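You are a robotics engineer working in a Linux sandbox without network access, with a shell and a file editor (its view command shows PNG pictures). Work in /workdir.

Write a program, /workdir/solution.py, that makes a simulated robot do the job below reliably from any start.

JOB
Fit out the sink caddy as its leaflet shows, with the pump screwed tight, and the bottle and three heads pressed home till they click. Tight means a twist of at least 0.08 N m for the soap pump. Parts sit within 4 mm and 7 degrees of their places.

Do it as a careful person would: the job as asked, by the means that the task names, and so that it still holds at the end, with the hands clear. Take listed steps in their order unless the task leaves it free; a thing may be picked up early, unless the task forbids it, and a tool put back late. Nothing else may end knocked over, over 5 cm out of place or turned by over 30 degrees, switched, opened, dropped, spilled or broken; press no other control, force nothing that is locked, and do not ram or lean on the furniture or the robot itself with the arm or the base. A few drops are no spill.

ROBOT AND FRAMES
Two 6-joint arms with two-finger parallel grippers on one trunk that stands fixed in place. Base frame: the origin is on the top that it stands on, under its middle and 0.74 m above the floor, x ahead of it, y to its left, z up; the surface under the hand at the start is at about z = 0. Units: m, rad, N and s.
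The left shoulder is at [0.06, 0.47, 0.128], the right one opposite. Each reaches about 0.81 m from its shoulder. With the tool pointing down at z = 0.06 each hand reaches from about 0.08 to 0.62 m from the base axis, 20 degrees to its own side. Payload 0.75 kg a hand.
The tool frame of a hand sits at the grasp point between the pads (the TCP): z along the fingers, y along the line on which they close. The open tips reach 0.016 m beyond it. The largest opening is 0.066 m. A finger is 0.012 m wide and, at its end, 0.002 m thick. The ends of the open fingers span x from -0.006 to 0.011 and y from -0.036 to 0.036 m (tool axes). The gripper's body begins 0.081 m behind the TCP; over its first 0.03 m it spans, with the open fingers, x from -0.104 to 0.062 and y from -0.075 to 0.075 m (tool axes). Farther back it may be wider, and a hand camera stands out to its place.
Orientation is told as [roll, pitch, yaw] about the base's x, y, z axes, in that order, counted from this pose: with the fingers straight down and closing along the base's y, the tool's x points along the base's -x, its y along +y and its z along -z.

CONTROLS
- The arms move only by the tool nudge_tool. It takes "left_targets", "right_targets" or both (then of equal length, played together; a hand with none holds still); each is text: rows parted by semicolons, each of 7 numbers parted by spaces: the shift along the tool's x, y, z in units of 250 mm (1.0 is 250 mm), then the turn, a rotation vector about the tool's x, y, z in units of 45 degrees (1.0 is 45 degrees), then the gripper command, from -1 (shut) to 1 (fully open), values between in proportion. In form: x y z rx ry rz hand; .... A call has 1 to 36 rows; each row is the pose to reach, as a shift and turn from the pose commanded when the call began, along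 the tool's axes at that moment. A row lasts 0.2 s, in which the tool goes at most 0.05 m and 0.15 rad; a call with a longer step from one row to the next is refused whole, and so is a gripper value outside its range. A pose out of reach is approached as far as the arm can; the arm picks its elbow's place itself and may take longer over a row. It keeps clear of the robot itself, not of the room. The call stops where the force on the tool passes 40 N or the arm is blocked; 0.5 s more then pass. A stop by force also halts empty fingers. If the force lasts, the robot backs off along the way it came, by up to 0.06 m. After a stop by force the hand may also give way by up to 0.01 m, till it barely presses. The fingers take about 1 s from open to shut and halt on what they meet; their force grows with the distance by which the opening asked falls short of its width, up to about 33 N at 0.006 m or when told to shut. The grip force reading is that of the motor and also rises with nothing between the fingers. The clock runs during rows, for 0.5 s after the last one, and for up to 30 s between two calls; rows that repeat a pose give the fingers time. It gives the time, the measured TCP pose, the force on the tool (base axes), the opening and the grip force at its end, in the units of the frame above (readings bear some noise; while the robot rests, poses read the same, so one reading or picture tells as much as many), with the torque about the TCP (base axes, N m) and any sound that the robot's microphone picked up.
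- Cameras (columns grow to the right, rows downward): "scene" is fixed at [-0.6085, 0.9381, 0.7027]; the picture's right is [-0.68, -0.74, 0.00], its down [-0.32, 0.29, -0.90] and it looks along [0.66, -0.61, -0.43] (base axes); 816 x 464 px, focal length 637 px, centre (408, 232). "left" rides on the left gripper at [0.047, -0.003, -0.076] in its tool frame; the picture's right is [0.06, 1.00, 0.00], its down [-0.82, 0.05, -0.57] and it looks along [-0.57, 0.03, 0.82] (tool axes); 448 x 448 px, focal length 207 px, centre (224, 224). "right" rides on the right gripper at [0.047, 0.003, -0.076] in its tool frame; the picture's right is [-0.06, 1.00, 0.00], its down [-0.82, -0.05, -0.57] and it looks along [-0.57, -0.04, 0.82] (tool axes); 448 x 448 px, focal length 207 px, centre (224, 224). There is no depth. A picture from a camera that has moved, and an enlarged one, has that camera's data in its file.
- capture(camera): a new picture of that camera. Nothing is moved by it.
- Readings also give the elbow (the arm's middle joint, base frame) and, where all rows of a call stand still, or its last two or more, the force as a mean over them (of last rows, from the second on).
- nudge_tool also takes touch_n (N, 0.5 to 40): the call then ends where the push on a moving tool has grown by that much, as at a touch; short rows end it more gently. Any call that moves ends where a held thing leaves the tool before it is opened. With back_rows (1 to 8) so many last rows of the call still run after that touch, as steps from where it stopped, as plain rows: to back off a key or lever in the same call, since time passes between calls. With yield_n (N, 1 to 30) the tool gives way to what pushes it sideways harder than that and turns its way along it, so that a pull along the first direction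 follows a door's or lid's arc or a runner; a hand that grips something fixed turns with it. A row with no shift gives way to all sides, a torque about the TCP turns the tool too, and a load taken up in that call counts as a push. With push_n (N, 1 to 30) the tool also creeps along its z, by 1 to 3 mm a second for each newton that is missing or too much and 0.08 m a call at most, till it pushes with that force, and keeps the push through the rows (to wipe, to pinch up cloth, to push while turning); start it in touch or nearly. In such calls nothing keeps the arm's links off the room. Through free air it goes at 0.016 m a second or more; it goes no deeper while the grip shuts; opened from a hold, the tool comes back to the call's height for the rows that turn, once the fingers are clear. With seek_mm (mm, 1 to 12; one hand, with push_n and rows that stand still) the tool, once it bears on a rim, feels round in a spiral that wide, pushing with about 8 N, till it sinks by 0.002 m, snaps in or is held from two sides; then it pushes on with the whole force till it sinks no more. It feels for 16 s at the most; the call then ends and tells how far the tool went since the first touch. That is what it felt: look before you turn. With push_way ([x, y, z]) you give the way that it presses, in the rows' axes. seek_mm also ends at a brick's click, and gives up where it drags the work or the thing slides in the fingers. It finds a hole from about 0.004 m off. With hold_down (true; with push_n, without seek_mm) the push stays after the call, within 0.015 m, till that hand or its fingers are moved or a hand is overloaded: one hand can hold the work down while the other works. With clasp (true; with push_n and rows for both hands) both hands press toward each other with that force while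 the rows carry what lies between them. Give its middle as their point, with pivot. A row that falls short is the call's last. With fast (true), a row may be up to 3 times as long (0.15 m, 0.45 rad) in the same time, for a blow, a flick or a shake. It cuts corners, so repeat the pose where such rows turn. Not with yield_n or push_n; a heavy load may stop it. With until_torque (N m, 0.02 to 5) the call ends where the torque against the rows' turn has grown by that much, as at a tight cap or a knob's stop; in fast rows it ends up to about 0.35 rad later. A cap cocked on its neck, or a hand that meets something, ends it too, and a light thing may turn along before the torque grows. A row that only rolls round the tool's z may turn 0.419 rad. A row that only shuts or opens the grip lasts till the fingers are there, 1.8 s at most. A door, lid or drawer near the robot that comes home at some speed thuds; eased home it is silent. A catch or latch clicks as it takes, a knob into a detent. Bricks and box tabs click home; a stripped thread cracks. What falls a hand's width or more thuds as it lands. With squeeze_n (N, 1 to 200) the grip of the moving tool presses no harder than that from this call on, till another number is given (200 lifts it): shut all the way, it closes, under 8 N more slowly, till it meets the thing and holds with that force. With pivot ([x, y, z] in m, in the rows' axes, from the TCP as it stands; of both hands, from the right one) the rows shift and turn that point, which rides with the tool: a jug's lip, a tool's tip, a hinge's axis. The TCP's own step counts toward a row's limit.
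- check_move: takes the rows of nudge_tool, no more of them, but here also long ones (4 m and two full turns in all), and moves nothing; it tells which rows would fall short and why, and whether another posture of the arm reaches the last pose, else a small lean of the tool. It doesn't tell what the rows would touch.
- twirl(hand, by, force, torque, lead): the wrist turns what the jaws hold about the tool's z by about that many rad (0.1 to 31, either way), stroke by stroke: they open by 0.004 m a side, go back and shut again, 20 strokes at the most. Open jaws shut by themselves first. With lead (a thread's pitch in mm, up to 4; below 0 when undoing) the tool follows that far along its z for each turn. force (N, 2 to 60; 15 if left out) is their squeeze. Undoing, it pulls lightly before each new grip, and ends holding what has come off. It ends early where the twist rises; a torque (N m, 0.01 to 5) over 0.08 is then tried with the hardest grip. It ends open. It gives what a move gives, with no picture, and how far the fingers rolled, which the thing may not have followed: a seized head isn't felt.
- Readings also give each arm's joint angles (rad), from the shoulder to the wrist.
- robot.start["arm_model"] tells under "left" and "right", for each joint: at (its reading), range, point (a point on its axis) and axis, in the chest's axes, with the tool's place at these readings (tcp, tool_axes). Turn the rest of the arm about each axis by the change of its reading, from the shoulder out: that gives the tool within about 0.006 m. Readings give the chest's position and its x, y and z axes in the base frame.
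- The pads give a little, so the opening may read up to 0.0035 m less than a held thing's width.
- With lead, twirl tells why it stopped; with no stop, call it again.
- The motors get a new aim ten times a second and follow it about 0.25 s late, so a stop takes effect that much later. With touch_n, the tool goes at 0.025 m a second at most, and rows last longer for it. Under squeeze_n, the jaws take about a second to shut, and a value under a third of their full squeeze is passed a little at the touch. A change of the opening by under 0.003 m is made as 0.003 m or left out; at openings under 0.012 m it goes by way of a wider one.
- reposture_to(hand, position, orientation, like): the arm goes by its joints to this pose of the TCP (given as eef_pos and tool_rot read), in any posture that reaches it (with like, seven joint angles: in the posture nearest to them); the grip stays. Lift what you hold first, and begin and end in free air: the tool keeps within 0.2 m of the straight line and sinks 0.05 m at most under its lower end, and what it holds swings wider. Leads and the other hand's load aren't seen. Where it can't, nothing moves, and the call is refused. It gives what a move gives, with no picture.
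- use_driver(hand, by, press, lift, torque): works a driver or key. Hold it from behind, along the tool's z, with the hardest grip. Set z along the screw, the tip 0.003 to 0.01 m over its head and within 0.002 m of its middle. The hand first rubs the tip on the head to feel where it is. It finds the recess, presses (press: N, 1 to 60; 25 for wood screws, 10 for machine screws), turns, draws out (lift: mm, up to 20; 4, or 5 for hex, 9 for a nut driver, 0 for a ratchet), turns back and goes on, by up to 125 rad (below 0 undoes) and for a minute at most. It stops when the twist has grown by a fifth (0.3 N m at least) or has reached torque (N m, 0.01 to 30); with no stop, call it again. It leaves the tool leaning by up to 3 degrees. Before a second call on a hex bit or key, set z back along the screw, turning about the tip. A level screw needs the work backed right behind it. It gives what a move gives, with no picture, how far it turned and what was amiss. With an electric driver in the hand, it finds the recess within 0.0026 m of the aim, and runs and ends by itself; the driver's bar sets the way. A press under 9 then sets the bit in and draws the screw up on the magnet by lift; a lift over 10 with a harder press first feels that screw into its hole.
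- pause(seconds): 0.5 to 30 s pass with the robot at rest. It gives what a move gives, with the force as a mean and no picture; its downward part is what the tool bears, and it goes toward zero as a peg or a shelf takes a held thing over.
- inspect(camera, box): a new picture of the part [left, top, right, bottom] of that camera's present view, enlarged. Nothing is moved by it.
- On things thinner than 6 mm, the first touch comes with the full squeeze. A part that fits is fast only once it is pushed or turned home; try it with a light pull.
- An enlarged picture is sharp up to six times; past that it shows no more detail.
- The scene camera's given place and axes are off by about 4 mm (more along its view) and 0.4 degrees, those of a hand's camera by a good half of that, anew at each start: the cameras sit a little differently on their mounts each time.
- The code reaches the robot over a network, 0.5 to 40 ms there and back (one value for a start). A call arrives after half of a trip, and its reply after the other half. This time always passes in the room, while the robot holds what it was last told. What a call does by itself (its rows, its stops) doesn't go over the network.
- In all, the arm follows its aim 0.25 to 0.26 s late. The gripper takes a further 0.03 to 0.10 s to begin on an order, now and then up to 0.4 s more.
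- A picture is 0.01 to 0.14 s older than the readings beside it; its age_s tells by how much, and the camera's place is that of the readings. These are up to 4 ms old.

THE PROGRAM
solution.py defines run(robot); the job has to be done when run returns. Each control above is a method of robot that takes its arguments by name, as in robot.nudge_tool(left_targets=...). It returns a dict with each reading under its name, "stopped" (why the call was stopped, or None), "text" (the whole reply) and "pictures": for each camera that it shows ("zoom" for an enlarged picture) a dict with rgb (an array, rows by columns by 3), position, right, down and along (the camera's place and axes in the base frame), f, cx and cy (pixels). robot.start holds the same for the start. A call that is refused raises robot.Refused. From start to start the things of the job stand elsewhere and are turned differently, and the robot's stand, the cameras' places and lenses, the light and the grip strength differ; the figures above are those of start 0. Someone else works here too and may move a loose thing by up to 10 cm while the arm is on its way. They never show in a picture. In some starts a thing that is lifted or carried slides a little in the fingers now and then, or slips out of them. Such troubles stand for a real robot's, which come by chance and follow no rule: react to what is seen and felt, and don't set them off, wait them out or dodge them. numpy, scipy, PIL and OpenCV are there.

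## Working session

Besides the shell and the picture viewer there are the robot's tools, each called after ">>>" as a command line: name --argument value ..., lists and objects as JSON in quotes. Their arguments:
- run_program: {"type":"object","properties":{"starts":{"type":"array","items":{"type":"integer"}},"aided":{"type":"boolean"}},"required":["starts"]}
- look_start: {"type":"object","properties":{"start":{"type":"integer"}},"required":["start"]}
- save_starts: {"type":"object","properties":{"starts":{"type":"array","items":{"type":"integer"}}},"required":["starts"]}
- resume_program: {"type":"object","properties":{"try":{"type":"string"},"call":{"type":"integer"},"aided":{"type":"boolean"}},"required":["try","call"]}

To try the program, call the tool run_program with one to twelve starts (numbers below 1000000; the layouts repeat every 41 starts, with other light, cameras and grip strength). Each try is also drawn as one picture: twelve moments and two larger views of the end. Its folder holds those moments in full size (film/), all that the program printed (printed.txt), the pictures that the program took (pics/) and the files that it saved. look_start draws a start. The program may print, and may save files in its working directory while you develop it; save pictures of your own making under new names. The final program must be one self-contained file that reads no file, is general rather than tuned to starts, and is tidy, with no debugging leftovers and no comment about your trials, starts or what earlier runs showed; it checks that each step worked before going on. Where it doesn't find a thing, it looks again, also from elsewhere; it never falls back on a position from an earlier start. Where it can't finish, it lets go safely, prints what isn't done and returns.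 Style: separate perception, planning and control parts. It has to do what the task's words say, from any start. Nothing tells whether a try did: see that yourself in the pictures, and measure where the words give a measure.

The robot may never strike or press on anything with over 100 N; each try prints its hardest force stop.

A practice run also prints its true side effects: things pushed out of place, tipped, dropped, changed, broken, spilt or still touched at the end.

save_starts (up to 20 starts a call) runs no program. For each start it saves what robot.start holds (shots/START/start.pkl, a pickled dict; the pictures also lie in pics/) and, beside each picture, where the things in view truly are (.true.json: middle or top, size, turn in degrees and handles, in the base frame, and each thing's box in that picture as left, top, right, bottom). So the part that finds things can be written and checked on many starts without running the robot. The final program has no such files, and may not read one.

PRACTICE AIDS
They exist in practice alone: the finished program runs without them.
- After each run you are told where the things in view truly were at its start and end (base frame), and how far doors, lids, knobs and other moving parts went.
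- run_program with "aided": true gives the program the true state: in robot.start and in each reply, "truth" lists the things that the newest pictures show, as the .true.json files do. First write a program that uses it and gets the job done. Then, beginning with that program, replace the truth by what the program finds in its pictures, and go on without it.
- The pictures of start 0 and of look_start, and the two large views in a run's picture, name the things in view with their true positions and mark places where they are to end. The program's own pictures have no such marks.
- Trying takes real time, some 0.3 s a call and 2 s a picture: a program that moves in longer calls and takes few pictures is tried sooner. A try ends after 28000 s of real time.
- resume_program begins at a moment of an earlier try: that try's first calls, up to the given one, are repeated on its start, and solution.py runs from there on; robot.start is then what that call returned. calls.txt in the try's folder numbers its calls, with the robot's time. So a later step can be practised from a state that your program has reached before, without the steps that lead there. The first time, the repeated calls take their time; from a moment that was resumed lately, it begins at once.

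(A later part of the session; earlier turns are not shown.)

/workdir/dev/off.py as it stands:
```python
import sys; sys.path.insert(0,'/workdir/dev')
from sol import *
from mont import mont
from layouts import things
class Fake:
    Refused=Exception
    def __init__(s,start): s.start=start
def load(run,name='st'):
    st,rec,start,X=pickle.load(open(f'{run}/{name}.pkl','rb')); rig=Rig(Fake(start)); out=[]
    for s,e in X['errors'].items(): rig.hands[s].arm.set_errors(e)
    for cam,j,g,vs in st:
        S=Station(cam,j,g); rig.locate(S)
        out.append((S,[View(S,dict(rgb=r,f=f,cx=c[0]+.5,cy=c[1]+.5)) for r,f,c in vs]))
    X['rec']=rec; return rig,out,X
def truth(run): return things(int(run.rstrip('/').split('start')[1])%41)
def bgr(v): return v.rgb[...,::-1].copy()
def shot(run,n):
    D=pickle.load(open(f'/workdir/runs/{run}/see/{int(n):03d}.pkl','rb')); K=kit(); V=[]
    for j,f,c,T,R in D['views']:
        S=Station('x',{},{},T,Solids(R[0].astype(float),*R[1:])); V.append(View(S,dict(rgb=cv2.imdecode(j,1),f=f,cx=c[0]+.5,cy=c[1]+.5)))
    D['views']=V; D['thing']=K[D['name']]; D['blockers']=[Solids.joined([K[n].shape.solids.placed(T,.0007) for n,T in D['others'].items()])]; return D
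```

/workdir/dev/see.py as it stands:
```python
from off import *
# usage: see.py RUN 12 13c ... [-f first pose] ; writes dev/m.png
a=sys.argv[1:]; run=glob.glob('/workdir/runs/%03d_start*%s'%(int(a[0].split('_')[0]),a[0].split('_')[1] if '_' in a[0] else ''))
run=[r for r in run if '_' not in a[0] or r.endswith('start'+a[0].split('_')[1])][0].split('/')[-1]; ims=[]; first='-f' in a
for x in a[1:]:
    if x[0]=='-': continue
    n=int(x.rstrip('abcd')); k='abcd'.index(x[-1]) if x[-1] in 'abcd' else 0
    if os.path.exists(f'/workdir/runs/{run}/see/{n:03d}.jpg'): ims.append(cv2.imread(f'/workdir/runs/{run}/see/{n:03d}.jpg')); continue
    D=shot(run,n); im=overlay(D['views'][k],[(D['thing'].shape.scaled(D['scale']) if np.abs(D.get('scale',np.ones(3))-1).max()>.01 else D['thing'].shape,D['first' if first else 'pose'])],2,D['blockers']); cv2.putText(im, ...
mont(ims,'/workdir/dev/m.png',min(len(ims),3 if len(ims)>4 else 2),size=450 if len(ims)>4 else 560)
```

```bash
cd /workdir && grep -v "bear\|   at\|eased\|touch" runs/076_start228/log.txt | head -120 | cut -c1-200
```

```text
calibration [13, 14] [1.8 2.2 1.8 1.9 2.2 4.1 2.4 0.6 1.4 2.  1.6 3.4 1.4 3.2 1.9 1.8 1.4 1.6 3.3 2.  2.  2.9 1.1 1.5 1.3 1.5 1.7]
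   confirm caddy 0.92 6.82 0.87
      candidate leaflet [[608.81   3.85 132.5 ]] -93 0.93 0.89 1.56
      candidate leaflet [[608.98   3.47 132.5 ]] 87 0.74 0.71 1.25
   seek leaflet [608.81   3.85 132.5 ]
      candidate block [[361.22 343.56  34.01]] -56 0.81 0.79 2.74
      candidate block [[361.2  343.63  34.01]] 124 0.82 0.77 2.04
   seek block [361.22 343.56  34.01]
   confirm first divider 1.0 0.25 0.04
   seek first divider [361.91 343.47  31.97]
   confirm second divider 0.97 0.22 0.05
   seek second divider [336.24 380.71  32.22]
      candidate bottle [[185.92 364.4   26.82]] -82 0.79 0.71 2.5
   seek bottle [185.92 364.4   26.82]
      candidate blue pad [[206.82 182.54  12.41]] -41 0.62 0.65 2.94
   seek blue pad [206.82 182.54  12.41]
      candidate yellow pad [[134.32  -4.4   12.41]] -176 0.66 0.79 1.98
   seek yellow pad [134.32  -4.4   12.41]
      candidate red pad [[249.73 -47.2   12.4 ]] -134 0.64 0.69 2.18
   seek red pad [249.73 -47.2   12.4 ]
      candidate cup head [[ 398.67 -277.39   20.  ]] -126 0.96 0.76 4.33
   seek cup head [ 398.67 -277.39   20.  ]
      candidate cup handle [[ 337.64 -277.07   63.51]] -16 0.91 0.92 2.44
   seek cup handle [ 337.64 -277.07   63.51]
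      candidate dish head [[ 514.98 -288.77   21.64]] -17 0.7 0.74 1.26
   seek dish head [ 514.98 -288.77   21.64]
      candidate pump [[546.09 364.66  17.  ]] 69 0.67 0.71 1.29
   seek pump [546.09 364.66  17.  ]
      candidate dish handle [[ 286.86 -249.7    53.51]] -9 0.84 0.88 1.77
   seek dish handle [ 286.86 -249.7    53.51]
   seek pump head None
   confirm caddy 0.91 18.59 0.88
   confirm leaflet 0.72 8.55 0.78
   confirm block 0.8 5.46 0.86
   confirm first divider 0.94 0.61 0.79
   confirm second divider 0.95 0.55 0.83
   confirm bottle 0.69 2.07 0.77
   confirm blue pad 0.67 2.42 0.58
   confirm yellow pad 0.62 2.13 0.69
   confirm red pad 0.68 2.12 0.64
   confirm cup head 0.73 3.73 0.9
   confirm cup handle 0.88 2.19 0.91
   confirm dish head 0.73 2.11 0.64
   confirm pump 0.69 1.82 0.66
   confirm dish handle 0.77 2.09 0.84
   seek pump head None
CHECKPOINT first divider 180 t 231.8 cpu 23
   route first divider seat 2.2
   pick left lean 55 up 0.0 cost 0.5 [383.96 359.21  58.53]
  [1] block sup 0.91 seen 769 moved [ 0.5  0.5 -0. ] mm [-0.   0.   0.3] deg
  [2] first divider sup 1.00 seen 70 moved [ 0.7  1.1 -0.6] mm [ 0.3  0.6 -0.1] deg
   call 185 check_move None {'every row is in reach': ''}
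  [3] first divider sup 0.92 seen 74 moved [ 0.3 -0.4 -0. ] mm [-0.1 -0.1 -0.1] deg
   grasp gap 0.0028
  [4] first divider in the hand sup 0.96 seen 114 moved [ 1.6  1.1 -0.7] mm [ 1.2 -1.8 -0. ] deg
CHECKPOINT picked 195 t 259.1 cpu 28
   route first divider seat 1.7
   seat left lean 54 up 0.0 cost 1.7 [392.33 -75.56  64.01]
  [5] first divider in the hand sup 0.88 seen 112 moved [-0.4 -0.   0. ] mm [-0.1  1.1 -0. ] deg
  [6] caddy sup 0.99 seen 1917 moved [-0.4 -0.  -0. ] mm [ 0.  0. -0.] deg
  [7] caddy sup 0.99 seen 3211 moved [-0.2 -0.1  0. ] mm [0.  0.3 0.1] deg
  [8] first divider sup 0.95 seen 618 moved [-0.1 -0.  -0.1] mm [ 0.1  0.  -0. ] deg
  [9] snap down
  [10] caddy sup 0.97 seen 2628 moved [-0.3  0.2 -0. ] mm [-0.   0.   0.1] deg
  [11] caddy sup 0.97 seen 4152 moved [-0.1 -0.1 -0. ] mm [-0.   0.4  0.1] deg
  [12] first divider sup 0.93 seen 335 moved [ 0.   0.3 -0. ] mm [0.9 0.2 0.1] deg
   misfit [-0.01  0.59  1.74]
CHECKPOINT second divider 224 t 297.8 cpu 30
   route second divider seat 0.82
   pick left lean 30 up 0.0 cost 0.09 [340.24 384.05  62.7 ]
  [13] block sup 0.82 seen 834 moved [-0.3 -0.2  0. ] mm [-0.   0.  -0.3] deg
  [14] second divider sup 1.00 seen 208 moved [1.6 0.8 0.6] mm [-0.3  0.   0.5] deg
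   call 230 check_move None {'every row is in reach': ''}
  [15] second divider sup 0.99 seen 210 moved [0.8 0.4 0.2] mm [ 0.  -0.1  0. ] deg
   grasp gap 0.0028
  [16] second divider in the hand sup 0.87 seen 216 moved [-0.4 -0.3  1.7] mm [-0.5  0.6 -0.1] deg
CHECKPOINT picked 239 t 321.9 cpu 33
   route second divider seat 0.73
   seat left lean 30 up 0.0 cost 0.73 [409.26 -38.06  67.36]
  [17] second divider in the hand sup 0.89 seen 236 moved [-0.3 -0.  -0.8] mm [ 0.2 -1.4 -0.1] deg
  [18] caddy sup 0.91 seen 2921 moved [1.1 0.  0. ] mm [-0.   0.  -0.3] deg
  [19] caddy sup 0.93 seen 4345 moved [-0.2 -0.1  0.2] mm [-0.   0.2 -0. ] deg
  [20] second divider sup 0.97 seen 738 moved [-0.   0.   0.4] mm [ 0.1  0.4 -0.1] deg
  [21] snap down
  [22] caddy sup 0.89 seen 3569 moved [-0.7  1.  -0. ] mm [ 0.   0.  -0.2] deg
  [23] caddy sup 0.93 seen 4825 moved [ 0.1  0.  -0.1] mm [-0. -0. -0.] deg
  [24] second divider sup 0.97 seen 469 moved [-0.3 -0.1  0.1] mm [-0.1  0.1 -0. ] deg
   misfit [0.79 1.   0.73]
CHECKPOINT bottle 273 t 372.0 cpu 34
   route bottle table 2.63
   pick left lean 0 up 0.0 cost 0.3 [204.1  345.76  29.84]
  [25] bottle sup 0.84 seen 312 moved [0.6 0.  0. ] mm [-0. -0. -0.] deg
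   call 278 check_move None {'every row is in reach': ''}
  [26] bottle sup 0.94 seen 282 moved [-0.2  0.2  0. ] mm [-0.  -0.  -0.1] deg
   grasp gap 0.0533
  [27] bottle in the hand sup 0.96 seen 268 moved [ 0.4 -0.   1.9] mm [0.1 0.1 0.1] deg
CHECKPOINT picked 289 t 399.8 cpu 38
   route bottle table 2.33
   table left lean 0 up 0.0 cost 0.3 [ 77.48 118.    29.8 ]
  [28] bottle in the hand sup 0.98 seen 268 moved [ 0.2 -0.  -0.1] mm [-0.2 -0.3 -0.1] deg
   set down [-1.4  1.3 10.2]
  [29] bottle sup 0.74 seen 312 moved [-0.1 -0.4  0. ] mm [0.  0.  0.1] deg
   route bottle seat 0.82
   pick right lean 48 up 0.0 cost 0.33 [113.09  96.97  28.82]
  [30] bottle sup 0.53 seen 382 moved [-3.7  2.4  0. ] mm [-0.  -0.  -0.1] deg
TROUBLE 304 the bottle is not where it was expected 
   confirm caddy 0.95 8.42 0.86
   confirm leaflet 0.89 1.38 0.93
   confirm block 0.75 3.45 0.98
   confirm bottle 0.52 1.63 0.68
   confirm blue pad 0.68 1.15 0.56
   confirm yellow pad 0.78 1.74 0.68
   confirm red pad 0.76 1.46 0.63
   confirm cup head 0.75 1.75 0.99
   confirm cup handle 0.94 0.78 0.9
   confirm dish head 0.66 0.86 0.69
   confirm pump 0.65 0.85 0.69
   confirm dish handle 0.89 0.78 0.78
      candidate pump head [[ 436.42 -347.69   10.35]] 23 0.32 0.83 1.85
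   seek pump head [ 436.42 -347.69   10.35]
```

```bash
cd /workdir && rm -f dev/m.png && python3 dev/see.py 76_228 27 28 29 30 && grep -v "bear\|   at\|eased\|touch" runs/076_start228/log.txt | sed -n 120,200p | cut -c1-200
```

```text
   seek pump head [ 436.42 -347.69   10.35]
CHECKPOINT bottle 369 t 496.8 cpu 43
   route bottle seat 0.82
   pick right lean 48 up 0.0 cost 0.33 [113.37  97.51  28.83]
  [31] bottle sup 0.71 seen 482 moved [-2.2  1.2  0. ] mm [-0.   0.  -0.5] deg
   call 372 check_move None {'every row is in reach': ''}
  [32] bottle sup 0.61 seen 402 moved [-1.6  1.1  0. ] mm [-0.   0.  -0.6] deg
   grasp gap 0.0533
  [33] bottle in the hand sup 0.84 seen 322 moved [ 2.9 -1.4  2.9] mm [-0.4  0.2  0. ] deg
CHECKPOINT picked 381 t 517.4 cpu 46
   route bottle seat 0.5
   seat right lean 42 up 0.0 cost 0.5 [ 424.36 -144.74   73.24]
  [34] bottle in the hand sup 0.89 seen 294 moved [ 0.1  0.  -0.3] mm [-0.  -0.1  0.2] deg
  [35] caddy sup 0.96 seen 617 moved [-0.5  0.1 -0. ] mm [ 0.  0. -0.] deg
  [36] caddy sup 0.96 seen 1148 moved [ 0.5  0.1 -0.5] mm [-0.   0.1  0. ] deg
  [37] bottle sup 0.81 seen 1302 moved [ 0.3 -0.3 -0.4] mm [-0.1  0.2 -1. ] deg
TROUBLE 419 the bottle does not go in 
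CHECKPOINT bottle 419 t 575.9 cpu 47
   route bottle seat 1.0
   seat right lean 42 up 0.0 cost 0.5 [ 424.21 -144.56   73.23]
  [38] bottle in the hand sup 0.85 seen 294 moved [-0.1 -0.  -0.2] mm [ 0.3 -1.3  0.1] deg
  [39] caddy sup 0.88 seen 1166 moved [-0.3 -0.1 -0. ] mm [-0.   0.  -0.3] deg
  [40] caddy sup 0.94 seen 1766 moved [ 0.3  0.1 -0.4] mm [-0.   0.3  0.1] deg
  [41] bottle sup 0.83 seen 1194 moved [ 0.3  0.  -0.3] mm [ 0.1 -0.2  0.1] deg
TROUBLE 493 the bottle does not go in 
CHECKPOINT bottle 493 t 679.7 cpu 48
   route bottle table 1.38
   table right lean 42 up 0.0 cost 0.14 [ 240.   -347.99   63.23]
  [42] bottle in the hand sup 0.81 seen 296 moved [ 0.1 -0.2  0. ] mm [-0.1 -0.4  0.2] deg
   set down [-3.5  2.6 34.7]
  [43] bottle sup 0.43 seen 486 moved [-2.8  2.9  0. ] mm [ -0.   0. -10.] deg
TROUBLE 503 the bottle is not where it was expected 
   confirm caddy 0.88 5.23 0.91
   confirm leaflet 0.9 2.86 0.87
   confirm block 0.78 3.0 0.94
   confirm bottle 0.31 1.46 0.76
   confirm blue pad 0.75 0.95 0.56
   confirm yellow pad 0.69 1.23 0.69
   confirm red pad 0.7 0.84 0.59
   confirm cup head 0.77 1.49 0.96
   confirm cup handle 0.84 0.65 0.64
   confirm dish head 0.81 0.89 0.66
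   confirm pump 0.73 0.82 0.55
   confirm dish handle 0.78 1.28 0.86
   confirm pump head 0.89 0.61 0.25
   confirm bottle 0.36 0.57 0.0
   seek bottle None
   confirm caddy 0.93 16.4 0.89
   confirm leaflet 0.74 7.03 0.77
   confirm block 0.79 6.0 0.95
   confirm bottle 0.36 3.39 0.73
   confirm blue pad 0.71 2.12 0.58
   confirm yellow pad 0.66 2.3 0.69
   confirm red pad 0.7 2.39 0.6
   confirm cup head 0.75 3.26 0.91
   confirm cup handle 0.88 2.1 0.83
   confirm dish head 0.71 2.64 0.67
   confirm pump 0.7 2.64 0.61
   confirm dish handle 0.79 2.9 0.87
   confirm pump head 0.83 1.84 0.3
   confirm bottle 0.24 2.62 -0.29
      hunt bottle [ 240.39 -348.53   49.37] [0.94 2.21 0.94 0.84]
   seek bottle [ 240.39 -348.53   49.37]
CHECKPOINT bottle 636 t 838.4 cpu 71
   route bottle table 2.9
   pick right lean 54 up 0.0 cost 0.56 [ 240.62 -345.96   77.12]
  [44] bottle sup 1.00 seen 350 moved [-0.1  0.   0.3] mm [ 0.2 -0.   0.3] deg
   call 639 check_move None {'every row is in reach': ''}
  [45] bottle sup 1.00 seen 254 moved [ 0.  -0.3 -0.1] mm [0.3 0.1 0.1] deg
   grasp gap 0.0533
  [46] bottle in the hand sup 1.00 seen 206 moved [-0.2  0.2  0.2] mm [-1.6 -0.  -0.3] deg
CHECKPOINT picked 648 t 875.6 cpu 76
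   route bottle table 2.34
   table right lean 36 up 0.0 cost 0.44 [ 183.88 -304.04   29.23]
  [47] bottle in the hand sup 1.00 seen 206 moved [-0.1  0.1 -0. ] mm [ 0.3 -0.   0.2] deg
   set down [ 1.2 -1.2 11.8]
  [48] bottle sup 0.65 seen 346 moved [0.3 3.7 0. ] mm [-0.  -0.  -2.7] deg
   route bottle seat 0.94
   pick right lean 36 up 0.0 cost 0.11 [ 163.52 -263.14   29.23]
  [49] bottle sup 0.87 seen 368 moved [ 0.8 -2.9  0. ] mm [-0.  -0.   1.9] deg
   call 661 check_move None {'every row is in reach': ''}
```

View /workdir/dev/m.png

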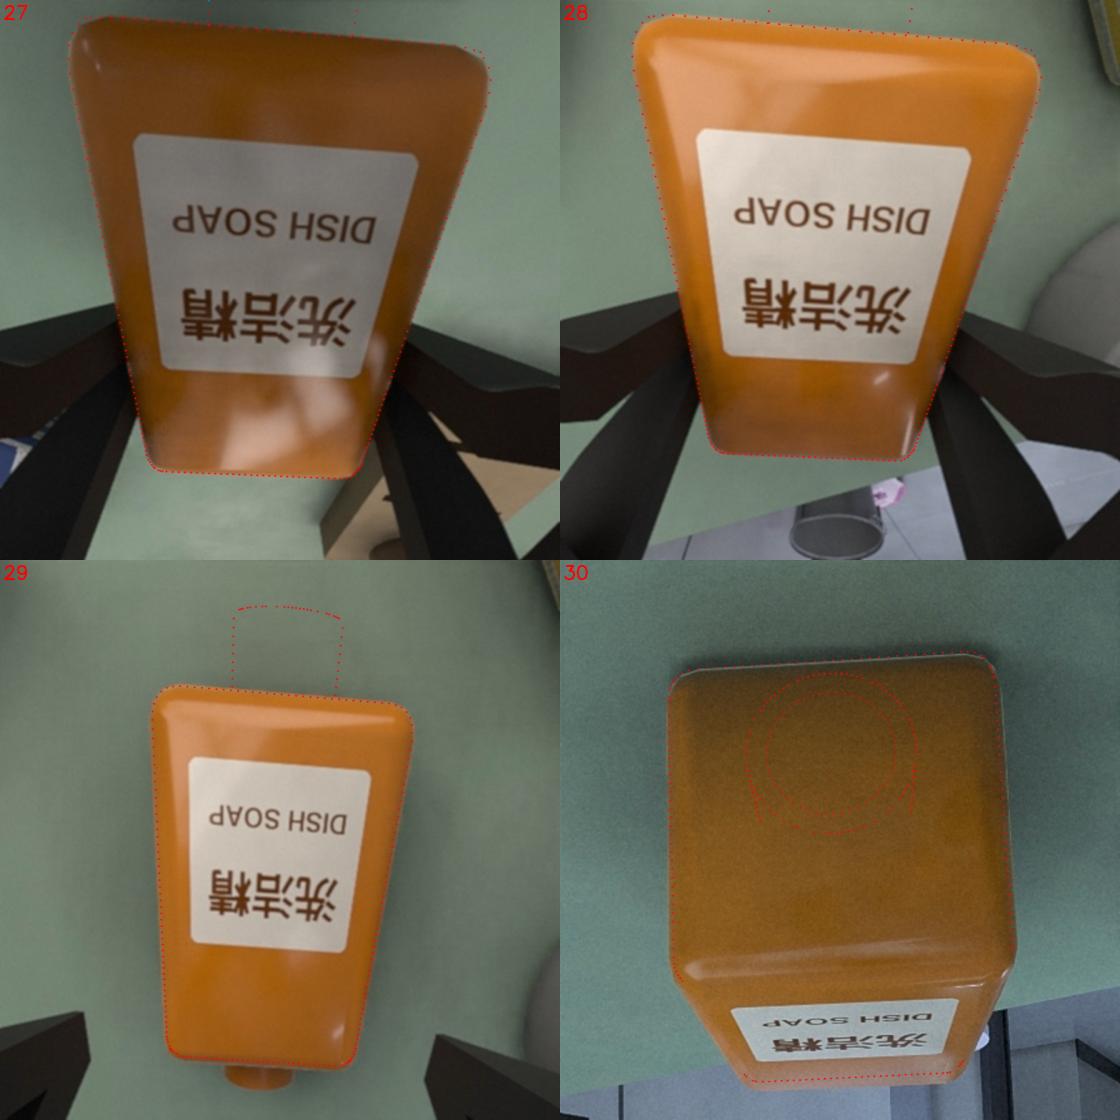

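```bash
cd /workdir && cat dev/src/40_detection.py dev/src/45_world.py
```

```text
# ======================================================================================
# Perception: finding things by their colours and silhouettes
# ======================================================================================

# Each paint is a line in the space of log(R/G), log(B/G) and log(G), counted from the table's colour.
PAINTS = {"table": ((0, 0, -0.5), (0, 0, 0.4)), "white": ((0.12, 0.1, -0.45), (0.12, 0.1, 0.7)),
          "black": ((0.08, 0.07, -2.5), (0.08, 0.07, -0.85)), "tan": ((0.27, -0.13, -1), (0.24, -0.08, 0.1)),
          "yellow": ((0.2, -0.35, 0.1), (0.38, -1.3, -0.3)), "orange": ((0.48, -0.4, -0.3), (0.7, -1.3, -0.4)),
          "red": ((0.5, 0.08, -0.4), (1.4, 0.08, -1.1)), "pink": ((0.48, 0.28, -0.4), (1.5, 0.92, -1.3)),
          "blue": ((0, 0.38, -0.55), (-0.25, 0.7, -1.1)), "sky": ((0.02, 0.2, 0.1), (-0.3, 0.4, -0.8))}
TABLE, EXPLAINED = 0, len(PAINTS)


def paint_map(view):
    """For each 2 x 2 pixels of the picture the number of the nearest paint."""
    small = cv2.resize(view.rgb.astype(np.float32), None, fx=0.5, fy=0.5, interpolation=cv2.INTER_AREA)
    red, green, blue = np.moveaxis(np.log(cv2.GaussianBlur(small, (0, 0), 0.5) + 8), -1, 0)
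    colour = np.dstack([red - green, blue - green, green])
    table = (2 * green - red - blue > 0.15) & (np.abs(red - blue) < 0.3) & (green > 4)
    colour -= np.median(colour[table], 0) if table.mean() > 0.04 else np.float32([-0.16, -0.08, 4.95])
    scale = np.float32([1, 1, 0.15])
    gaps = []
    for first, last in np.float32(list(PAINTS.values())) * scale:
        offset, run = colour * scale - first, last - first
        gaps.append(length(offset - np.clip(offset @ run / (run @ run), 0, 1)[..., None] * run))
    return np.argmin(gaps, 0).astype(np.uint8)


@lru_cache(None)
def painted_skin(shape, paints):
    """Points on a shape, their normals, and what each paint seen there says for it (-1 to 1)."""
    points, normals = shape.skin(shape.radius / (7 if len(shape.pieces) < 3 else 13))
    merits = np.full((len(shape.pieces), len(PAINTS) + 1), -0.5)
    merits[:, TABLE], merits[:, EXPLAINED] = -1, 0
    for merit, names in zip(merits, itertools.cycle(paints)):
        for rank, name in enumerate(names.split()):
            merit[list(PAINTS).index(name)] = 0.5 if rank else 1
    return points - 1.5 * MM * normals, normals, merits[shape.solids.distance(points).argmin(1)]


class Scan:
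    """The paints in some views. What is explained (the robot, things found) is struck out."""

    def __init__(self, views):
        self.paints = {view: paint_map(view) for view in views}
        self.ground = {}
        for view, paints in self.paints.items():
            rows, columns = np.indices(np.array(paints.shape) // 2).reshape(2, -1)
            rays = view.rays(4 * np.c_[columns, rows] + 1.5)
            self.ground[view] = view.eye + rays * view.eye[2] / np.maximum(-rays[:, 2:], 0.02)
            self.strike_out(view, view.station.robot.hide(self.ground[view], view.eye))

    def strike_out(self, view, covered):
        covered = cv2.dilate(covered.reshape(len(self.paints[view]) // 2, -1).astype(np.uint8), np.ones((2, 2)))
        self.paints[view][np.kron(covered, np.ones((2, 2), np.uint8)) > 0] = EXPLAINED

    def explain(self, shape, T, grow=3 * MM):
        solids = shape.solids.placed(T, grow)
        for view in self.facing(apply(T, shape.centre), shape.radius + grow):
            self.strike_out(view, solids.hide(self.ground[view], view.eye))

    def confine(self, edges):
        """Strikes out all that lies beyond the table."""
        for view, ground in self.ground.items():
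            self.strike_out(view, ~on_the_table(ground, edges))

    def facing(self, point, radius):
        return [view for view in self.paints if view.holds(view.project(point)[0], -radius / view.pixel_size(point))
                and (point - view.eye) @ view.station.pose[:3, 2] > -radius]

    def showing(self, thing):
        return self.facing(apply(thing.pose, thing.shape.centre), thing.shape.radius / 2)

    def at(self, view, pixels, image=None, outside=EXPLAINED):
        image = self.paints[view] if image is None else image
        cells = (np.clip(pixels, 0, view.size - 1) / 2).astype(int)
        return np.where(view.holds(pixels, 0), image[cells[..., 1], cells[..., 0]], outside)

    def table_span(self, points):
        """The first point of each of these rows of points that shows the table."""
        paints = np.concatenate([self.at(view, view.project(points)[0]) for view in self.paints], 1)
        table = np.sum(paints == TABLE, 1) > 0.33 * np.sum(paints != EXPLAINED, 1) + 3
        return points[np.convolve(table, np.ones(5), "same") > 2.5, 0]

    def table_edges(self):
        least = SMALLEST_TABLE
        x = self.table_span(grid(np.arange(-0.2, 0.8, 0.005), np.arange(-0.5, 0.5, 0.02), 0))[:, 0]
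        y = self.table_span(grid(np.arange(0.17, 0.45, 0.01), np.arange(-0.85, 0.85, 0.005), 0).swapaxes(0, 1))[:, 1]
        return Edges(x.min(initial=least.near), x.max(initial=least.far),
                     y.min(initial=least.right), y.max(initial=least.left))

    def score(self, thing, poses):
        """How much of the pictures speaks for the thing at each of the poses, and how much speaks at all."""
        points, normals, merits = painted_skin(thing.shape, thing.paints)
        placed = apply(poses, points)
        normals = normals @ np.swapaxes(poses[:, :3, :3], 1, 2)
        total, weight = np.zeros((2, len(poses)))
        for view in self.facing(placed[0].mean(0), thing.shape.radius):
            paints = self.at(view, view.project(placed)[0])
            sight = view.eye - placed
            share = np.maximum(np.sum(sight * normals, -1), 0) / np.maximum(length(sight), 0.05) ** 3
            total += np.sum(share * merits[np.arange(len(points)), paints], 1)
            weight += np.sum(share * np.where(paints == EXPLAINED, 0.1 * view.holds(view.project(placed)[0]), 1), 1)
        return total, weight + 1e-9

    def likeness(self, thing, T):
        return np.divide(*self.score(thing, T[None]))[0]

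    def evidence(self, thing, T):
        """How much of the thing shows its own paints at this pose, summed over the places seen from."""
        points, _, merits = painted_skin(thing.shape, thing.paints)
        placed, shares = apply(T, points), {}
        for view in self.facing(placed.mean(0), 0):
            share = merits[np.arange(len(points)), self.at(view, view.project(placed)[0])].mean()
            shares[view.station] = max(share, shares.get(view.station, 0))
        return sum(shares.values())

    def seeds(self, thing, piece, height, edges):
        """Places on the table where most views show the main paint of a piece at this height."""
        points = grid(np.arange(edges.near, edges.far, 5 * MM), np.arange(edges.right, edges.left, 5 * MM), height)
        paint = list(PAINTS).index(thing.paints[piece % len(thing.paints)].split()[0])
        paints = np.array([self.at(view, view.project(points)[0]) for view in self.paints])
        votes = np.float32(np.sum(paints == paint, 0) / (np.sum(paints != EXPLAINED, 0) + 1.0))
        size = thing.shape.solids.radii[piece] / (5 * MM)
        votes = cv2.GaussianBlur(votes, (0, 0), 0.3 * size)
        peaks = np.argwhere((votes == cv2.dilate(votes, np.ones((9, 9)))) & (votes > max(0.05, 0.45 * votes.max())))
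        return [points[i, j] for i, j in sorted(peaks, key=lambda peak: -votes[tuple(peak)])[:3]]

    def climb(self, thing, heart, poses):
        """Moves each of the poses to where it scores best; returns the best few with their scores."""
        step = thing.shape.radius / 4
        for keep in (99, 16, 10, 6, 6, 6, 6):
            moves = [shift(*step * way) for way in np.array([(0, 0), (1, 0), (-1, 0), (0, 1), (0, -1)])]
            tries = np.array(moves)[:, None] @ poses
            if keep <= 10:
                turn = np.array([0, 0, 0, 0, 0, 1.2 * step / thing.shape.radius])
                turned = [[nudged(T @ shift(*heart), way * turn) @ shift(*-heart) for T in poses] for way in (1, -1)]
                tries = np.concatenate([tries, turned])
            scores = self.score(thing, tries.reshape(-1, 4, 4))[0].reshape(len(tries), -1)
            order = np.argsort(-scores.max(0))[:keep]
            poses, scores = tries[scores.argmax(0)[order], order], scores.max(0)[order]
            step *= 0.7
        return poses, scores

    def search(self, thing, edges, blockers):
        """The thing's pose on the table, or None."""
        shape, found = thing.shape, []
        piece = int(np.argmax([np.ptp(cloud, axis=0).prod() for cloud in shape.clouds]))
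        heart = shape.solids.centres[piece]
        for rest in thing.kind.rests + thing.kind.spills * thing.sought:
            centred = shift(*-apply(rest, heart)[:2]) @ rest
            turned = spin(2, np.arange(0, 360 / thing.kind.repeats(rest), 15) * DEG) @ centred
            for seed in self.seeds(thing, piece, apply(rest, heart)[2], edges):
                poses, scores = self.climb(thing, heart, shift(*seed[:2]) @ turned)
                found.append((scores[0], poses[0]))
        found.sort(key=lambda entry: -entry[0])
        starts = [T for score, T in found[:3] if score > 0.4 * found[0][0]]
        starts += [end_for_end(shape, T) for T in starts if thing.kind.repeats(T) == 1]
        rated = [self.rate(thing, T, blockers, found[0][0]) for T in starts]
        merit, T = max(rated, key=lambda entry: entry[0], default=(0, None))
        return T if merit else None

    def rate(self, thing, T, blockers, top):
        """Fits a thing near T. Returns how well it fits there (0 if it won't do) and its pose. top is
        the best score of any pose."""
        shape, views = thing.shape, self.facing(apply(T, thing.shape.centre), 0)
        guess = refit(shape, T, views, blockers, 0.15 * shape.radius)
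        (score,), (weight,) = self.score(thing, guess.pose[None])
        likeness, centre = score / weight, apply(guess.pose, shape.centre)[None]
        LOG("      candidate", thing.name, centre * 1e3, round(np.degrees(np.arctan2(guess.pose[1, 0], guess.pose[0, 0]))), round(likeness, 2), round(guess.support, 2), round(self.evidence(thing, guess.pose), 2)) if likeness > 0.25 and guess.support > 0.4 else 0  #DEV
        if likeness < 0.25 or guess.support < 0.4 or self.evidence(thing, guess.pose) < 0.35 \
                or any(solids.distance(centre).min() < 0.5 * MM for solids in blockers):
            return 0, T
        telltale = refit(thing.kind.telltale, guess.pose, views, blockers, 1 * MM).support if thing.kind.telltale else 0
        return likeness + guess.support + score / top + telltale, guess.pose


def grid(x, y, z):
    return np.stack(np.broadcast_arrays(x[:, None], y, float(z)), -1)


def on_the_table(points, edges):
    x, y = points[..., 0], points[..., 1]
    return np.min([x - edges.near, edges.far - x, y - edges.right, edges.left - y], 0) > 8 * MM


def end_for_end(shape, T):
    middle = apply(T, shape.centre)
    return shift(*middle) @ spin(2, np.pi) @ shift(*-middle) @ T


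def refit(shape, T, views, blockers, reach, loose=None):
    """Fits a shape that rests on the table within reach of T."""
    guess = Guess(shape, T, on_table(reach, reach / shape.radius))
    fit([guess], views, narrowing(reach), blockers, loose)
    return guess


def narrowing(reach):
    return np.geomspace(max(reach, 2.5 * MM), 1.5 * MM, 3 + (reach > 5 * MM))


# ======================================================================================
# Perception: the model of the table
# ======================================================================================

SEARCH_ORDER = ("leaflet", "block", "first divider", "second divider", "bottle", "blue pad", "yellow pad",
                "red pad", "cup head", "cup handle", "dish head", "pump", "dish handle", "pump head")


def levelled(T):
    return shift(*T[:2, 3]) @ spin(2, np.arctan2(T[1, 0], T[0, 0]))


def fit_rider(shape, T, views, blockers, reach):
    """Fits a shape that stands loosely in another."""
    guess = Guess(shape, T, certainty(reach / 3, 2 * DEG), shape.centre * [1, 1, 0.3])
    fit([guess], views, narrowing(reach), blockers)
    return guess


class World:
    """Where the table ends and where each thing is; a thing in a hand or lost has no pose."""

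    def __init__(self):
        self.things = kit()
        self.caddy, self.block = self.things["caddy"], self.things["block"]
        self.parts = [thing for thing in self.things.values() if thing.parent]
        self.edges = None

    def present(self, *without):
        return [thing for thing in self.things.values() if thing.pose is not None and thing not in without]

    def loose(self):
        return [part for part in self.parts if part.pose is not None and part.rider_of is None]

    def latching(self, part):
        """The parts up to this one that click home, the most likely to be loose first: what has not
        clicked or stands high, then the bottle, which every twist of the pump works on, then the latest."""
        due = [other for other in self.parts[:self.parts.index(part) + 1] if other.fastening == "click"]
        return sorted(due[:1] + due[:0:-1], key=lambda other: other.fast and self.misfit(other)[0] < 2.5 * MM)

    def layout(self, *without):
        return {thing: thing.pose for thing in self.present(*without)}

    def solids(self, *without):
        placed = [thing.shape.solids.placed(thing.pose, 0.7 * MM) for thing in self.present(*without)]
        return [Solids.joined(placed)] if placed else []

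    def put(self, thing, T):
        """Notes a thing's new pose; what stands in it goes along."""
        for rider in self.present():
            if rider.rider_of is thing and thing.pose is not None:
                self.put(rider, T @ inverse(thing.pose) @ rider.pose)
        thing.pose = T

    def planned(self, part):
        """Where the parts before this one will be when its turn has come."""
        poses = {self.caddy: self.caddy.pose}
        for earlier in self.parts[:self.parts.index(part)]:
            poses[earlier] = poses[earlier.parent] @ earlier.seat
        return poses

    def seat_of(self, part):
        """The part's pose when fitted: on its parent, and turned as the caddy is."""
        seat = part.parent.pose @ part.seat
        ahead = (inverse(seat) @ self.caddy.pose)[:2, 0]
        return seat @ spin(2, np.arctan2(ahead[1], ahead[0]))

    def nearest_seat(self, part, T):
        """Of the part's poses when fitted, the one that is turned most like T."""
        seats = self.seat_of(part) @ part.kind.symmetries
        return seats[np.argmax(np.trace(inverse(T) @ seats, axis1=1, axis2=2))]

    def misfit(self, part):
        """How far the part is off its seat: upward, sideways and in angle."""
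        off = inverse(self.nearest_seat(part, part.pose)) @ part.pose
        away = apply(off, part.shape.centre) - part.shape.centre
        angle = angle_between(off[:3, 2], UP) if part.kind.turns == ROUND else length(vector_of(off[:3, :3]))
        return away[2], length(away[:2]), angle

    def sits_right(self, part):
        """Whether the part is on its seat. What has clicked cannot be far off, however it looks."""
        height, aside, angle = self.misfit(part)
        slack = 1.0 if not part.fastening else 2.0 if part.fastening == "click" else 1.5
        return (part.fast or not part.fastening) and abs(height) < 2 * MM * slack \
            and aside < 3.2 * MM * slack and angle < 5.5 * DEG * slack

    def ready_to_fasten(self, part):
        """Whether the part stands so near its seat that it can be clicked or screwed home."""
        height, aside, angle = self.misfit(part)
        return bool(part.fastening) and height < 9 * MM and aside < 6 * MM and angle < 10 * DEG

    def refine(self, thing, views, blockers, reach):
        """A guess of the thing's pose near the known one."""
        method = fit_rider if thing.rider_of else fit_freely if thing.perched else refit
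        return method(thing.shape, thing.pose, views, blockers, reach)

    def find_over_seat(self, part, views, blockers):
        """The best guess of a part that stands anywhere between its seat and its entry. A pad may
        also lean, with its foot on the rim."""
        sunk = self.misfit(part)[0]
        seated = fit_rider(part.shape, self.nearest_seat(part, part.pose), views, blockers, 4 * MM)
        best = fit_rider(part.shape, part.pose, views, blockers, 5 * MM)
        starts = [(fit_freely, self.seat_of(part) @ shift(-way * 9 * MM, 0, 30 * MM) @ spin(1, way * 21 * DEG))
                  for way in (-1, 1) if part.kind.soft]
        starts += [(fit_rider, raised(part.pose, rise - sunk)) for rise in np.arange(0, part.entry + 4 * MM, 7 * MM)]
        for method, T in starts:
            if max(best.support, seated.support) < 0.8:
                best = max(best, method(part.shape, T, views, blockers, 7 * MM), key=lambda guess: guess.support)
        return best if best.support > seated.support + 0.03 else seated

    def confirm(self, thing, scan):
        """Whether the scan shows the thing about where it was; refines its pose."""
        views, blockers = scan.showing(thing), self.solids(thing)
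        if thing.parent and thing.rider_of is thing.parent:
            guess = self.find_over_seat(thing, views, blockers)
        else:
            guess = self.refine(thing, views, blockers, 5 * MM)
        there = guess.support > 0.6 or guess.support > 0.45 and scan.likeness(thing, guess.pose) > 0.5
        LOG("   confirm", thing.name, round(guess.support, 2), round(guess.seen, 2), round(scan.likeness(thing, guess.pose), 2))  #DEV
        if there:
            self.put(thing, guess.pose)
        return there

    def follow_caddy(self, scan, overviews):
        """Finds the caddy anew, near where it was."""
        last = self.caddy.pose
        yaws = np.arctan2(last[1, 0], last[0, 0]) + np.arange(-12, 13) * 4 * DEG
        matches = [match_caddy(views[0], last[:2, 3], (0.13, 0.13), yaws) for views in overviews]
        for merit, near in sorted(matches, key=lambda match: -match[0])[:5]:
            if merit > 0.05:
                self.put(self.caddy, near)
                if self.confirm(self.caddy, scan):
                    return
        self.put(self.caddy, last)
        raise Trouble("the caddy was not found again")

    def found_in(self, thing, carrier, T, scan):
        thing.pose, thing.rider_of = T, carrier
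        if not self.confirm(thing, scan):
            thing.pose = thing.rider_of = None
        return thing.pose is not None

    def hunt(self, thing, scan):
        """Looks for a thing in any pose, around where it was lost and around the caddy."""
        known = [(other.shape, other.pose) for other in self.present()]
        for point in (thing.last, *apply(self.caddy.pose, np.array([[-0.08, 0, 0], [0.08, 0, 0]]))):
            if thing.pose is None and scan.facing(point, 0):
                thing.pose = Hunt(scan, np.r_[point[:2], RIM], known, self.solids()).find(thing)
        thing.perched = thing.pose is not None

    def seek(self, thing, scan, thorough):
        """Looks for a thing in the packing block, if it came in it, on the table and, if it is its
        turn, in its seat and, if thorough, anywhere."""
        thing.rider_of, thing.perched = None, False
        if thing.packed is None or self.block.pose is None \
                or not self.found_in(thing, self.block, self.block.pose @ thing.packed, scan):
            thing.pose, thing.sought = scan.search(thing, self.edges, self.solids()), True
        if thing.pose is None and thing is next(part for part in self.parts if not part.fitted):
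            seated = self.found_in(thing, thing.parent, self.seat_of(thing), scan)
            if not seated and thorough and thing.last is not None:
                self.hunt(thing, scan)
        if thing.pose is not None:
            thing.fast &= thing.rider_of is thing.parent
            scan.explain(thing.shape, thing.pose)
        LOG("   seek", thing.name, None if thing.pose is None else apply(thing.pose, thing.shape.centre) * 1e3)  #DEV

    def scan_of(self, overviews):
        """The scan of these overviews, in which the caddy has been found."""
        scan = Scan([view for group in overviews for view in group[1:]])
        self.edges = self.edges or scan.table_edges()
        scan.confine(self.edges)
        if not self.confirm(self.caddy, scan):
            self.follow_caddy(scan, overviews)
        return scan

    def review(self, overviews):
        """Counts those parts as not fitted that now stand high in their seats or lie on the table."""
        scan = self.scan_of(overviews)
        for thing in self.present():
            scan.explain(thing.shape, thing.pose)
        for part in self.parts:
            guess = self.find_over_seat(part, scan.showing(part), self.solids(part))
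            T = guess.pose if guess.support > 0.6 else scan.search(part, self.edges, self.solids())
            LOG("   review", part.name, round(guess.support, 2), None if T is None else (T - part.pose)[:3, 3] * 1e3)  #DEV
            if T is not None and (guess.support <= 0.6 or T[2, 3] > part.pose[2, 3] + 4 * MM):
                self.put(part, T)
                part.rider_of = part.parent if guess.support > 0.6 else None
                part.fitted = False
                part.fast &= part.fastening == "screw" and part.rider_of is not None

    def take_stock(self, overviews, held, thorough):
        """Confirms what was known and searches for the rest. Returns what was not found; that
        stays in the model where it was last seen."""
        scan = self.scan_of(overviews)
        loose = [thing for thing in map(self.things.get, SEARCH_ORDER) if not thing.fitted and thing not in held]
        lost = {thing: (thing.pose, thing.rider_of) for thing in loose
                if thing.pose is None or not self.confirm(thing, scan)}
        for thing in lost:
            if thing.pose is not None:
                thing.pose, thing.last = None, apply(thing.pose, thing.shape.centre)
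        for thing in self.present():
            scan.explain(thing.shape, thing.pose)
        for thing in lost:
            self.seek(thing, scan, thorough)
        missing = [thing for thing in lost if thing.pose is None]
        for thing in missing:
            thing.pose, thing.rider_of = lost[thing]
        return missing
```

```bash
cd /workdir && rm -f dev/m.png && python3 dev/see.py 76_228 25 26 && cat dev/src/15_parts.py
```

```text
@dataclass(eq=False)
class Hold:
    """A way to grip a part: the tool's pose in the part's frame and the width between the pads."""
    tool: np.ndarray
    width: float
    cost: float = 0.0

    @property
    def gap(self):
        return min(self.width + 12 * MM, OPEN)


def holds(height, back, width, leans, headings=(0,), cost=0.0, aside=0, frame=np.eye(4)):
    """Holds aimed at a point of the z axis of the frame (the part's own if left out), or aside (mm)
    of it, leaning about the closing line by each of the leans (degrees) either way. back (mm) keeps
    the TCP short of that point."""
    return [Hold(frame @ spin(2, heading * DEG) @ shift(np.sign(lean) * aside * MM, 0, height * MM)
                 @ spin(1, lean * DEG) @ DOWNWARD @ shift(z=-back * MM), width * MM, cost)
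            for heading in headings for lean in sorted({*leans, *(-a for a in leans)})]


def pushes(height, gap, headings=(0,)):
    """Holds in which the fingertips, this far apart (mm), stand just over a face at this height."""
    return holds(height, 19, gap - 12, (0, 15, 30), headings)


def lying(height, side=0):
    """The rest of a part whose axis lies level at this height (mm)."""
    return shift(z=height * MM) @ spin(1, np.pi / 2) @ spin(2, side * DEG)


def upturned(height):
    """The rest of a part of this height (mm) that stands on its head."""
    return shift(z=height * MM) @ spin(1, np.pi)


@dataclass(eq=False)
class Kind:
    """What is known about a sort of thing. turns: how often it looks the same in a full turn
    about its z. rests: its usual poses on a table; it may be set down in the first `stable` of them.
    spills: further poses, after a fall and on the way back from one.
    mouth: the height of the rim with which it meets its parent last. telltale: a piece that tells
    which way round it stands."""
    shape: Shape
    turns: int = 1
    rests: tuple = (np.eye(4),)
    holds: list = ()
    stable: int = 1
    reversible: bool = False
    soft: bool = False
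    mouth: float = 0.0
    pushes: list = ()
    telltale: Shape = None
    spills: tuple = ()

    @cached_property
    def symmetries(self):
        turned = spin(2, np.arange(self.turns) * 2 * np.pi / self.turns)
        over = shift(*self.shape.centre) @ spin(1, np.pi) @ shift(*-self.shape.centre)
        return np.concatenate([turned, turned @ over]) if self.reversible else turned

    def lip(self, T):
        """The middle of the mouth when it stands at T, whichever way up."""
        return apply(T, UP * (self.mouth if T[2, 2] > -0.5 else 2 * self.shape.centre[2]))

    def repeats(self, T):
        """How often it looks the same in a full turn about the vertical when it rests at T."""
        return self.turns if abs(T[2, 2]) > 0.9 else 1 + self.reversible


ROUND = 24
STANDING = np.eye(4)
ASIDE = [shift(z=10.35 * MM) @ spin(2, turn * DEG) @ spin(0, np.pi / 2) for turn in (-12, 192)]
LEANS = (0, 15, 30, 42, 54, 70, 90)


def handle_kind(shape, neck):
    return Kind(shape, ROUND, (STANDING,), holds(neck, 0, 17, LEANS[:5]) + holds(neck - 6, 8, 17, LEANS[3:], cost=0.2)
                + holds(25, 6, 26, (90, 115), cost=0.5), spills=(lying(12.85),))


KINDS = {
    "caddy": Kind(CADDY),
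    "block": Kind(BLOCK, telltale=TOWER),
    "leaflet": Kind(LEAFLET),
    "divider": Kind(DIVIDER, 2, (lying(1.9),),
                    holds(50, 8.5, 4, LEANS[:4], (90,)) + holds(28, 32, 4, (42, 54), (90,), 0.3)
                    + holds(28, 28, 4, (70, 90), (90,), 0.3) + holds(49, 8.5, 4, (1, 15, 30, 42, 54), (90,), 0.2, 20)
                    + holds(0, 18, 56, (0, 12), (90, 270), frame=shift(z=28 * MM) @ spin(1, np.pi / 2)),
                    stable=0, reversible=True, spills=(STANDING, lying(34.4, 90))),
    "bottle": Kind(BOTTLE, 4, (STANDING, lying(26.8)),
                   holds(61, 3, 54, LEANS) + holds(41, 8, 54, (90,), cost=0.2)
                   + holds(22, 3, 54, (90, 110, 126), cost=0.3),
                   stable=2, pushes=pushes(81.8, 34) + pushes(81.8, 46, (45,))),
    "pump": Kind(PUMP, ROUND, (lying(17),),
                 holds(73, 9, 34, LEANS) + holds(51, 4, 6, (90, 115), cost=0.4) + holds(91, 6, 16, (90,), cost=0.4),
                 mouth=62 * MM),
    "pump head": Kind(PUMP_HEAD, 1, (STANDING,),
                      holds(14, 6, 26, LEANS[:4], (0, 25, 155, 180, 205, 335))
                      + holds(14, 12, 53, (42, 48), (78, 102, 258, 282), 0.8, frame=shift(13.5 * MM))
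                      + holds(11, 12.5, 53, (132, 138), (78, 102, 258, 282), 0.8, frame=shift(13.5 * MM))
                      + holds(10.35, 10, 26, (180, 160), (0, 180), 0.8)
                      + holds(0, 8, 21, (0, 20), (0,), 0.8, frame=ASIDE[0])
                      + holds(0, 8, 21, (0, 20), (0,), 0.8, frame=ASIDE[1]),
                      pushes=pushes(20.7, 12, range(0, 360, 45)),
                      spills=(lying(12.9, 78), lying(12.9, -78), upturned(20.7))),
    "dish handle": handle_kind(DISH_HANDLE, 73),
    "cup handle": handle_kind(CUP_HANDLE, 84),
    "dish head": Kind(DISH_HEAD, ROUND, (STANDING,), holds(24, 6, 42, (*LEANS, 126, 138, 180)),
                      pushes=pushes(43.3, 12), spills=(lying(21), upturned(43.3))),
    "cup head": Kind(CUP_HEAD, ROUND, (STANDING, lying(20)),
                     holds(38, 3, 40, LEANS) + holds(32, 10, 40, (90,), cost=0.2)
                     + holds(8, 8, 30, (90, 110, 135), cost=0.4),
                     stable=2, pushes=pushes(60, 12), spills=(upturned(60),)),
    "pad": Kind(PAD, 2, (STANDING, lying(12.4), lying(27.6, 90)),
                holds(68, 10, 55, (7, 22, *LEANS)) + holds(74, 10, 55, (0, 7, 12, 18, 24), cost=0.2)
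                + holds(42.5, 10, 55, (70, 90), cost=0.1) + holds(68, 6, 25, LEANS[3:], (90,), 0.5),
                stable=2, reversible=True, soft=True),
}


@dataclass(eq=False)
class Thing:
    """A thing on the table. paints names, for each piece of its shape, the main colour and then
    lesser ones. A part has a seat: its pose on its parent once fitted; entry is how far above the
    seat it first meets anything. rider_of is the thing that it now stands in or on, and packed its
    pose in the packing block for as long as it is there. fast: it has clicked or is screwed tight.
    sought: it has been searched for before, so it may have fallen since; last: about where it was
    lost; perched: it has fallen onto or against other things."""
    name: str
    kind: Kind
    paints: tuple
    parent: "Thing" = None
    seat: np.ndarray = None
    entry: float = 0.0
    fastening: str = None
    pose: np.ndarray = None
    rider_of: "Thing" = None
    packed: np.ndarray = None
    fast: bool = False
    fitted: bool = False
    sought: bool = False
    last: np.ndarray = None
    perched: bool = False

    @property
    def shape(self):
        return self.kind.shape

    @property
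    def guided(self):
        """Whether the walls of the caddy guide it on its way in."""
        return self.parent.name == "caddy" and not self.kind.soft

    @property
    def rims(self):
        """The heights above its seat at which it has to pass an opening, from the top down."""
        last = RIM - FLOOR * MM if self.kind.soft else self.entry - self.kind.mouth
        return sorted({self.entry, last}, reverse=True)

    @property
    def depth(self):
        """How far it has to be lifted straight up to come free."""
        return 8 * MM + (self.entry if self.rider_of is self.parent else 20 * MM * bool(self.rider_of or self.perched))


def kit():
    """The caddy, block and leaflet, then the parts in the leaflet's order."""
    things = {name: Thing(name, KINDS[name], tuple(paints.split(","))) for name, paints in (
        ("caddy", "white black"),
        ("leaflet", "white tan black red pink orange yellow blue sky"),
        ("block", "tan white, tan"))}

    def add(name, kind, paints, parent, x, z, entry, fastening=None):
        things[name] = Thing(name, KINDS[kind], tuple(paints.split(",")), things[parent],
                             shift(x * MM, 0, z * MM), entry * MM, fastening)

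    for name, x, packed in zip(("first divider", "second divider"), SLOT_X, (0, -45)):
        add(name, "divider", "white", "caddy", x, FLOOR, 42 - FLOOR)
        things[name].packed = shift(packed * MM, 0, 4 * MM)
    add("bottle", "bottle", "orange white tan black, orange", "caddy", BOTTLE_X, FLOOR, 42 - FLOOR, "click")
    add("pump", "pump", "white, black, black, white", "bottle", 0, 21, 75, "screw")
    add("pump head", "pump head", "black", "pump", 0, 92, 12, "click")
    add("dish handle", "dish handle", "white", "caddy", HOLE_X[0], FLOOR, 42 - FLOOR)
    add("cup handle", "cup handle", "pink", "caddy", HOLE_X[1], FLOOR, 42 - FLOOR)
    add("dish head", "dish head", "white, white, sky white blue black", "dish handle", 0, 95, 12, "click")
    add("cup head", "cup head", "pink", "cup handle", 0, 115, 12, "click")
    for colour, x in zip(("blue", "yellow", "red"), PAD_X):
        add(colour + " pad", "pad", colour + " white" + {"blue": " sky", "yellow": " tan", "red": ""}[colour],
            "caddy", x, FLOOR, 56)
    return things
```

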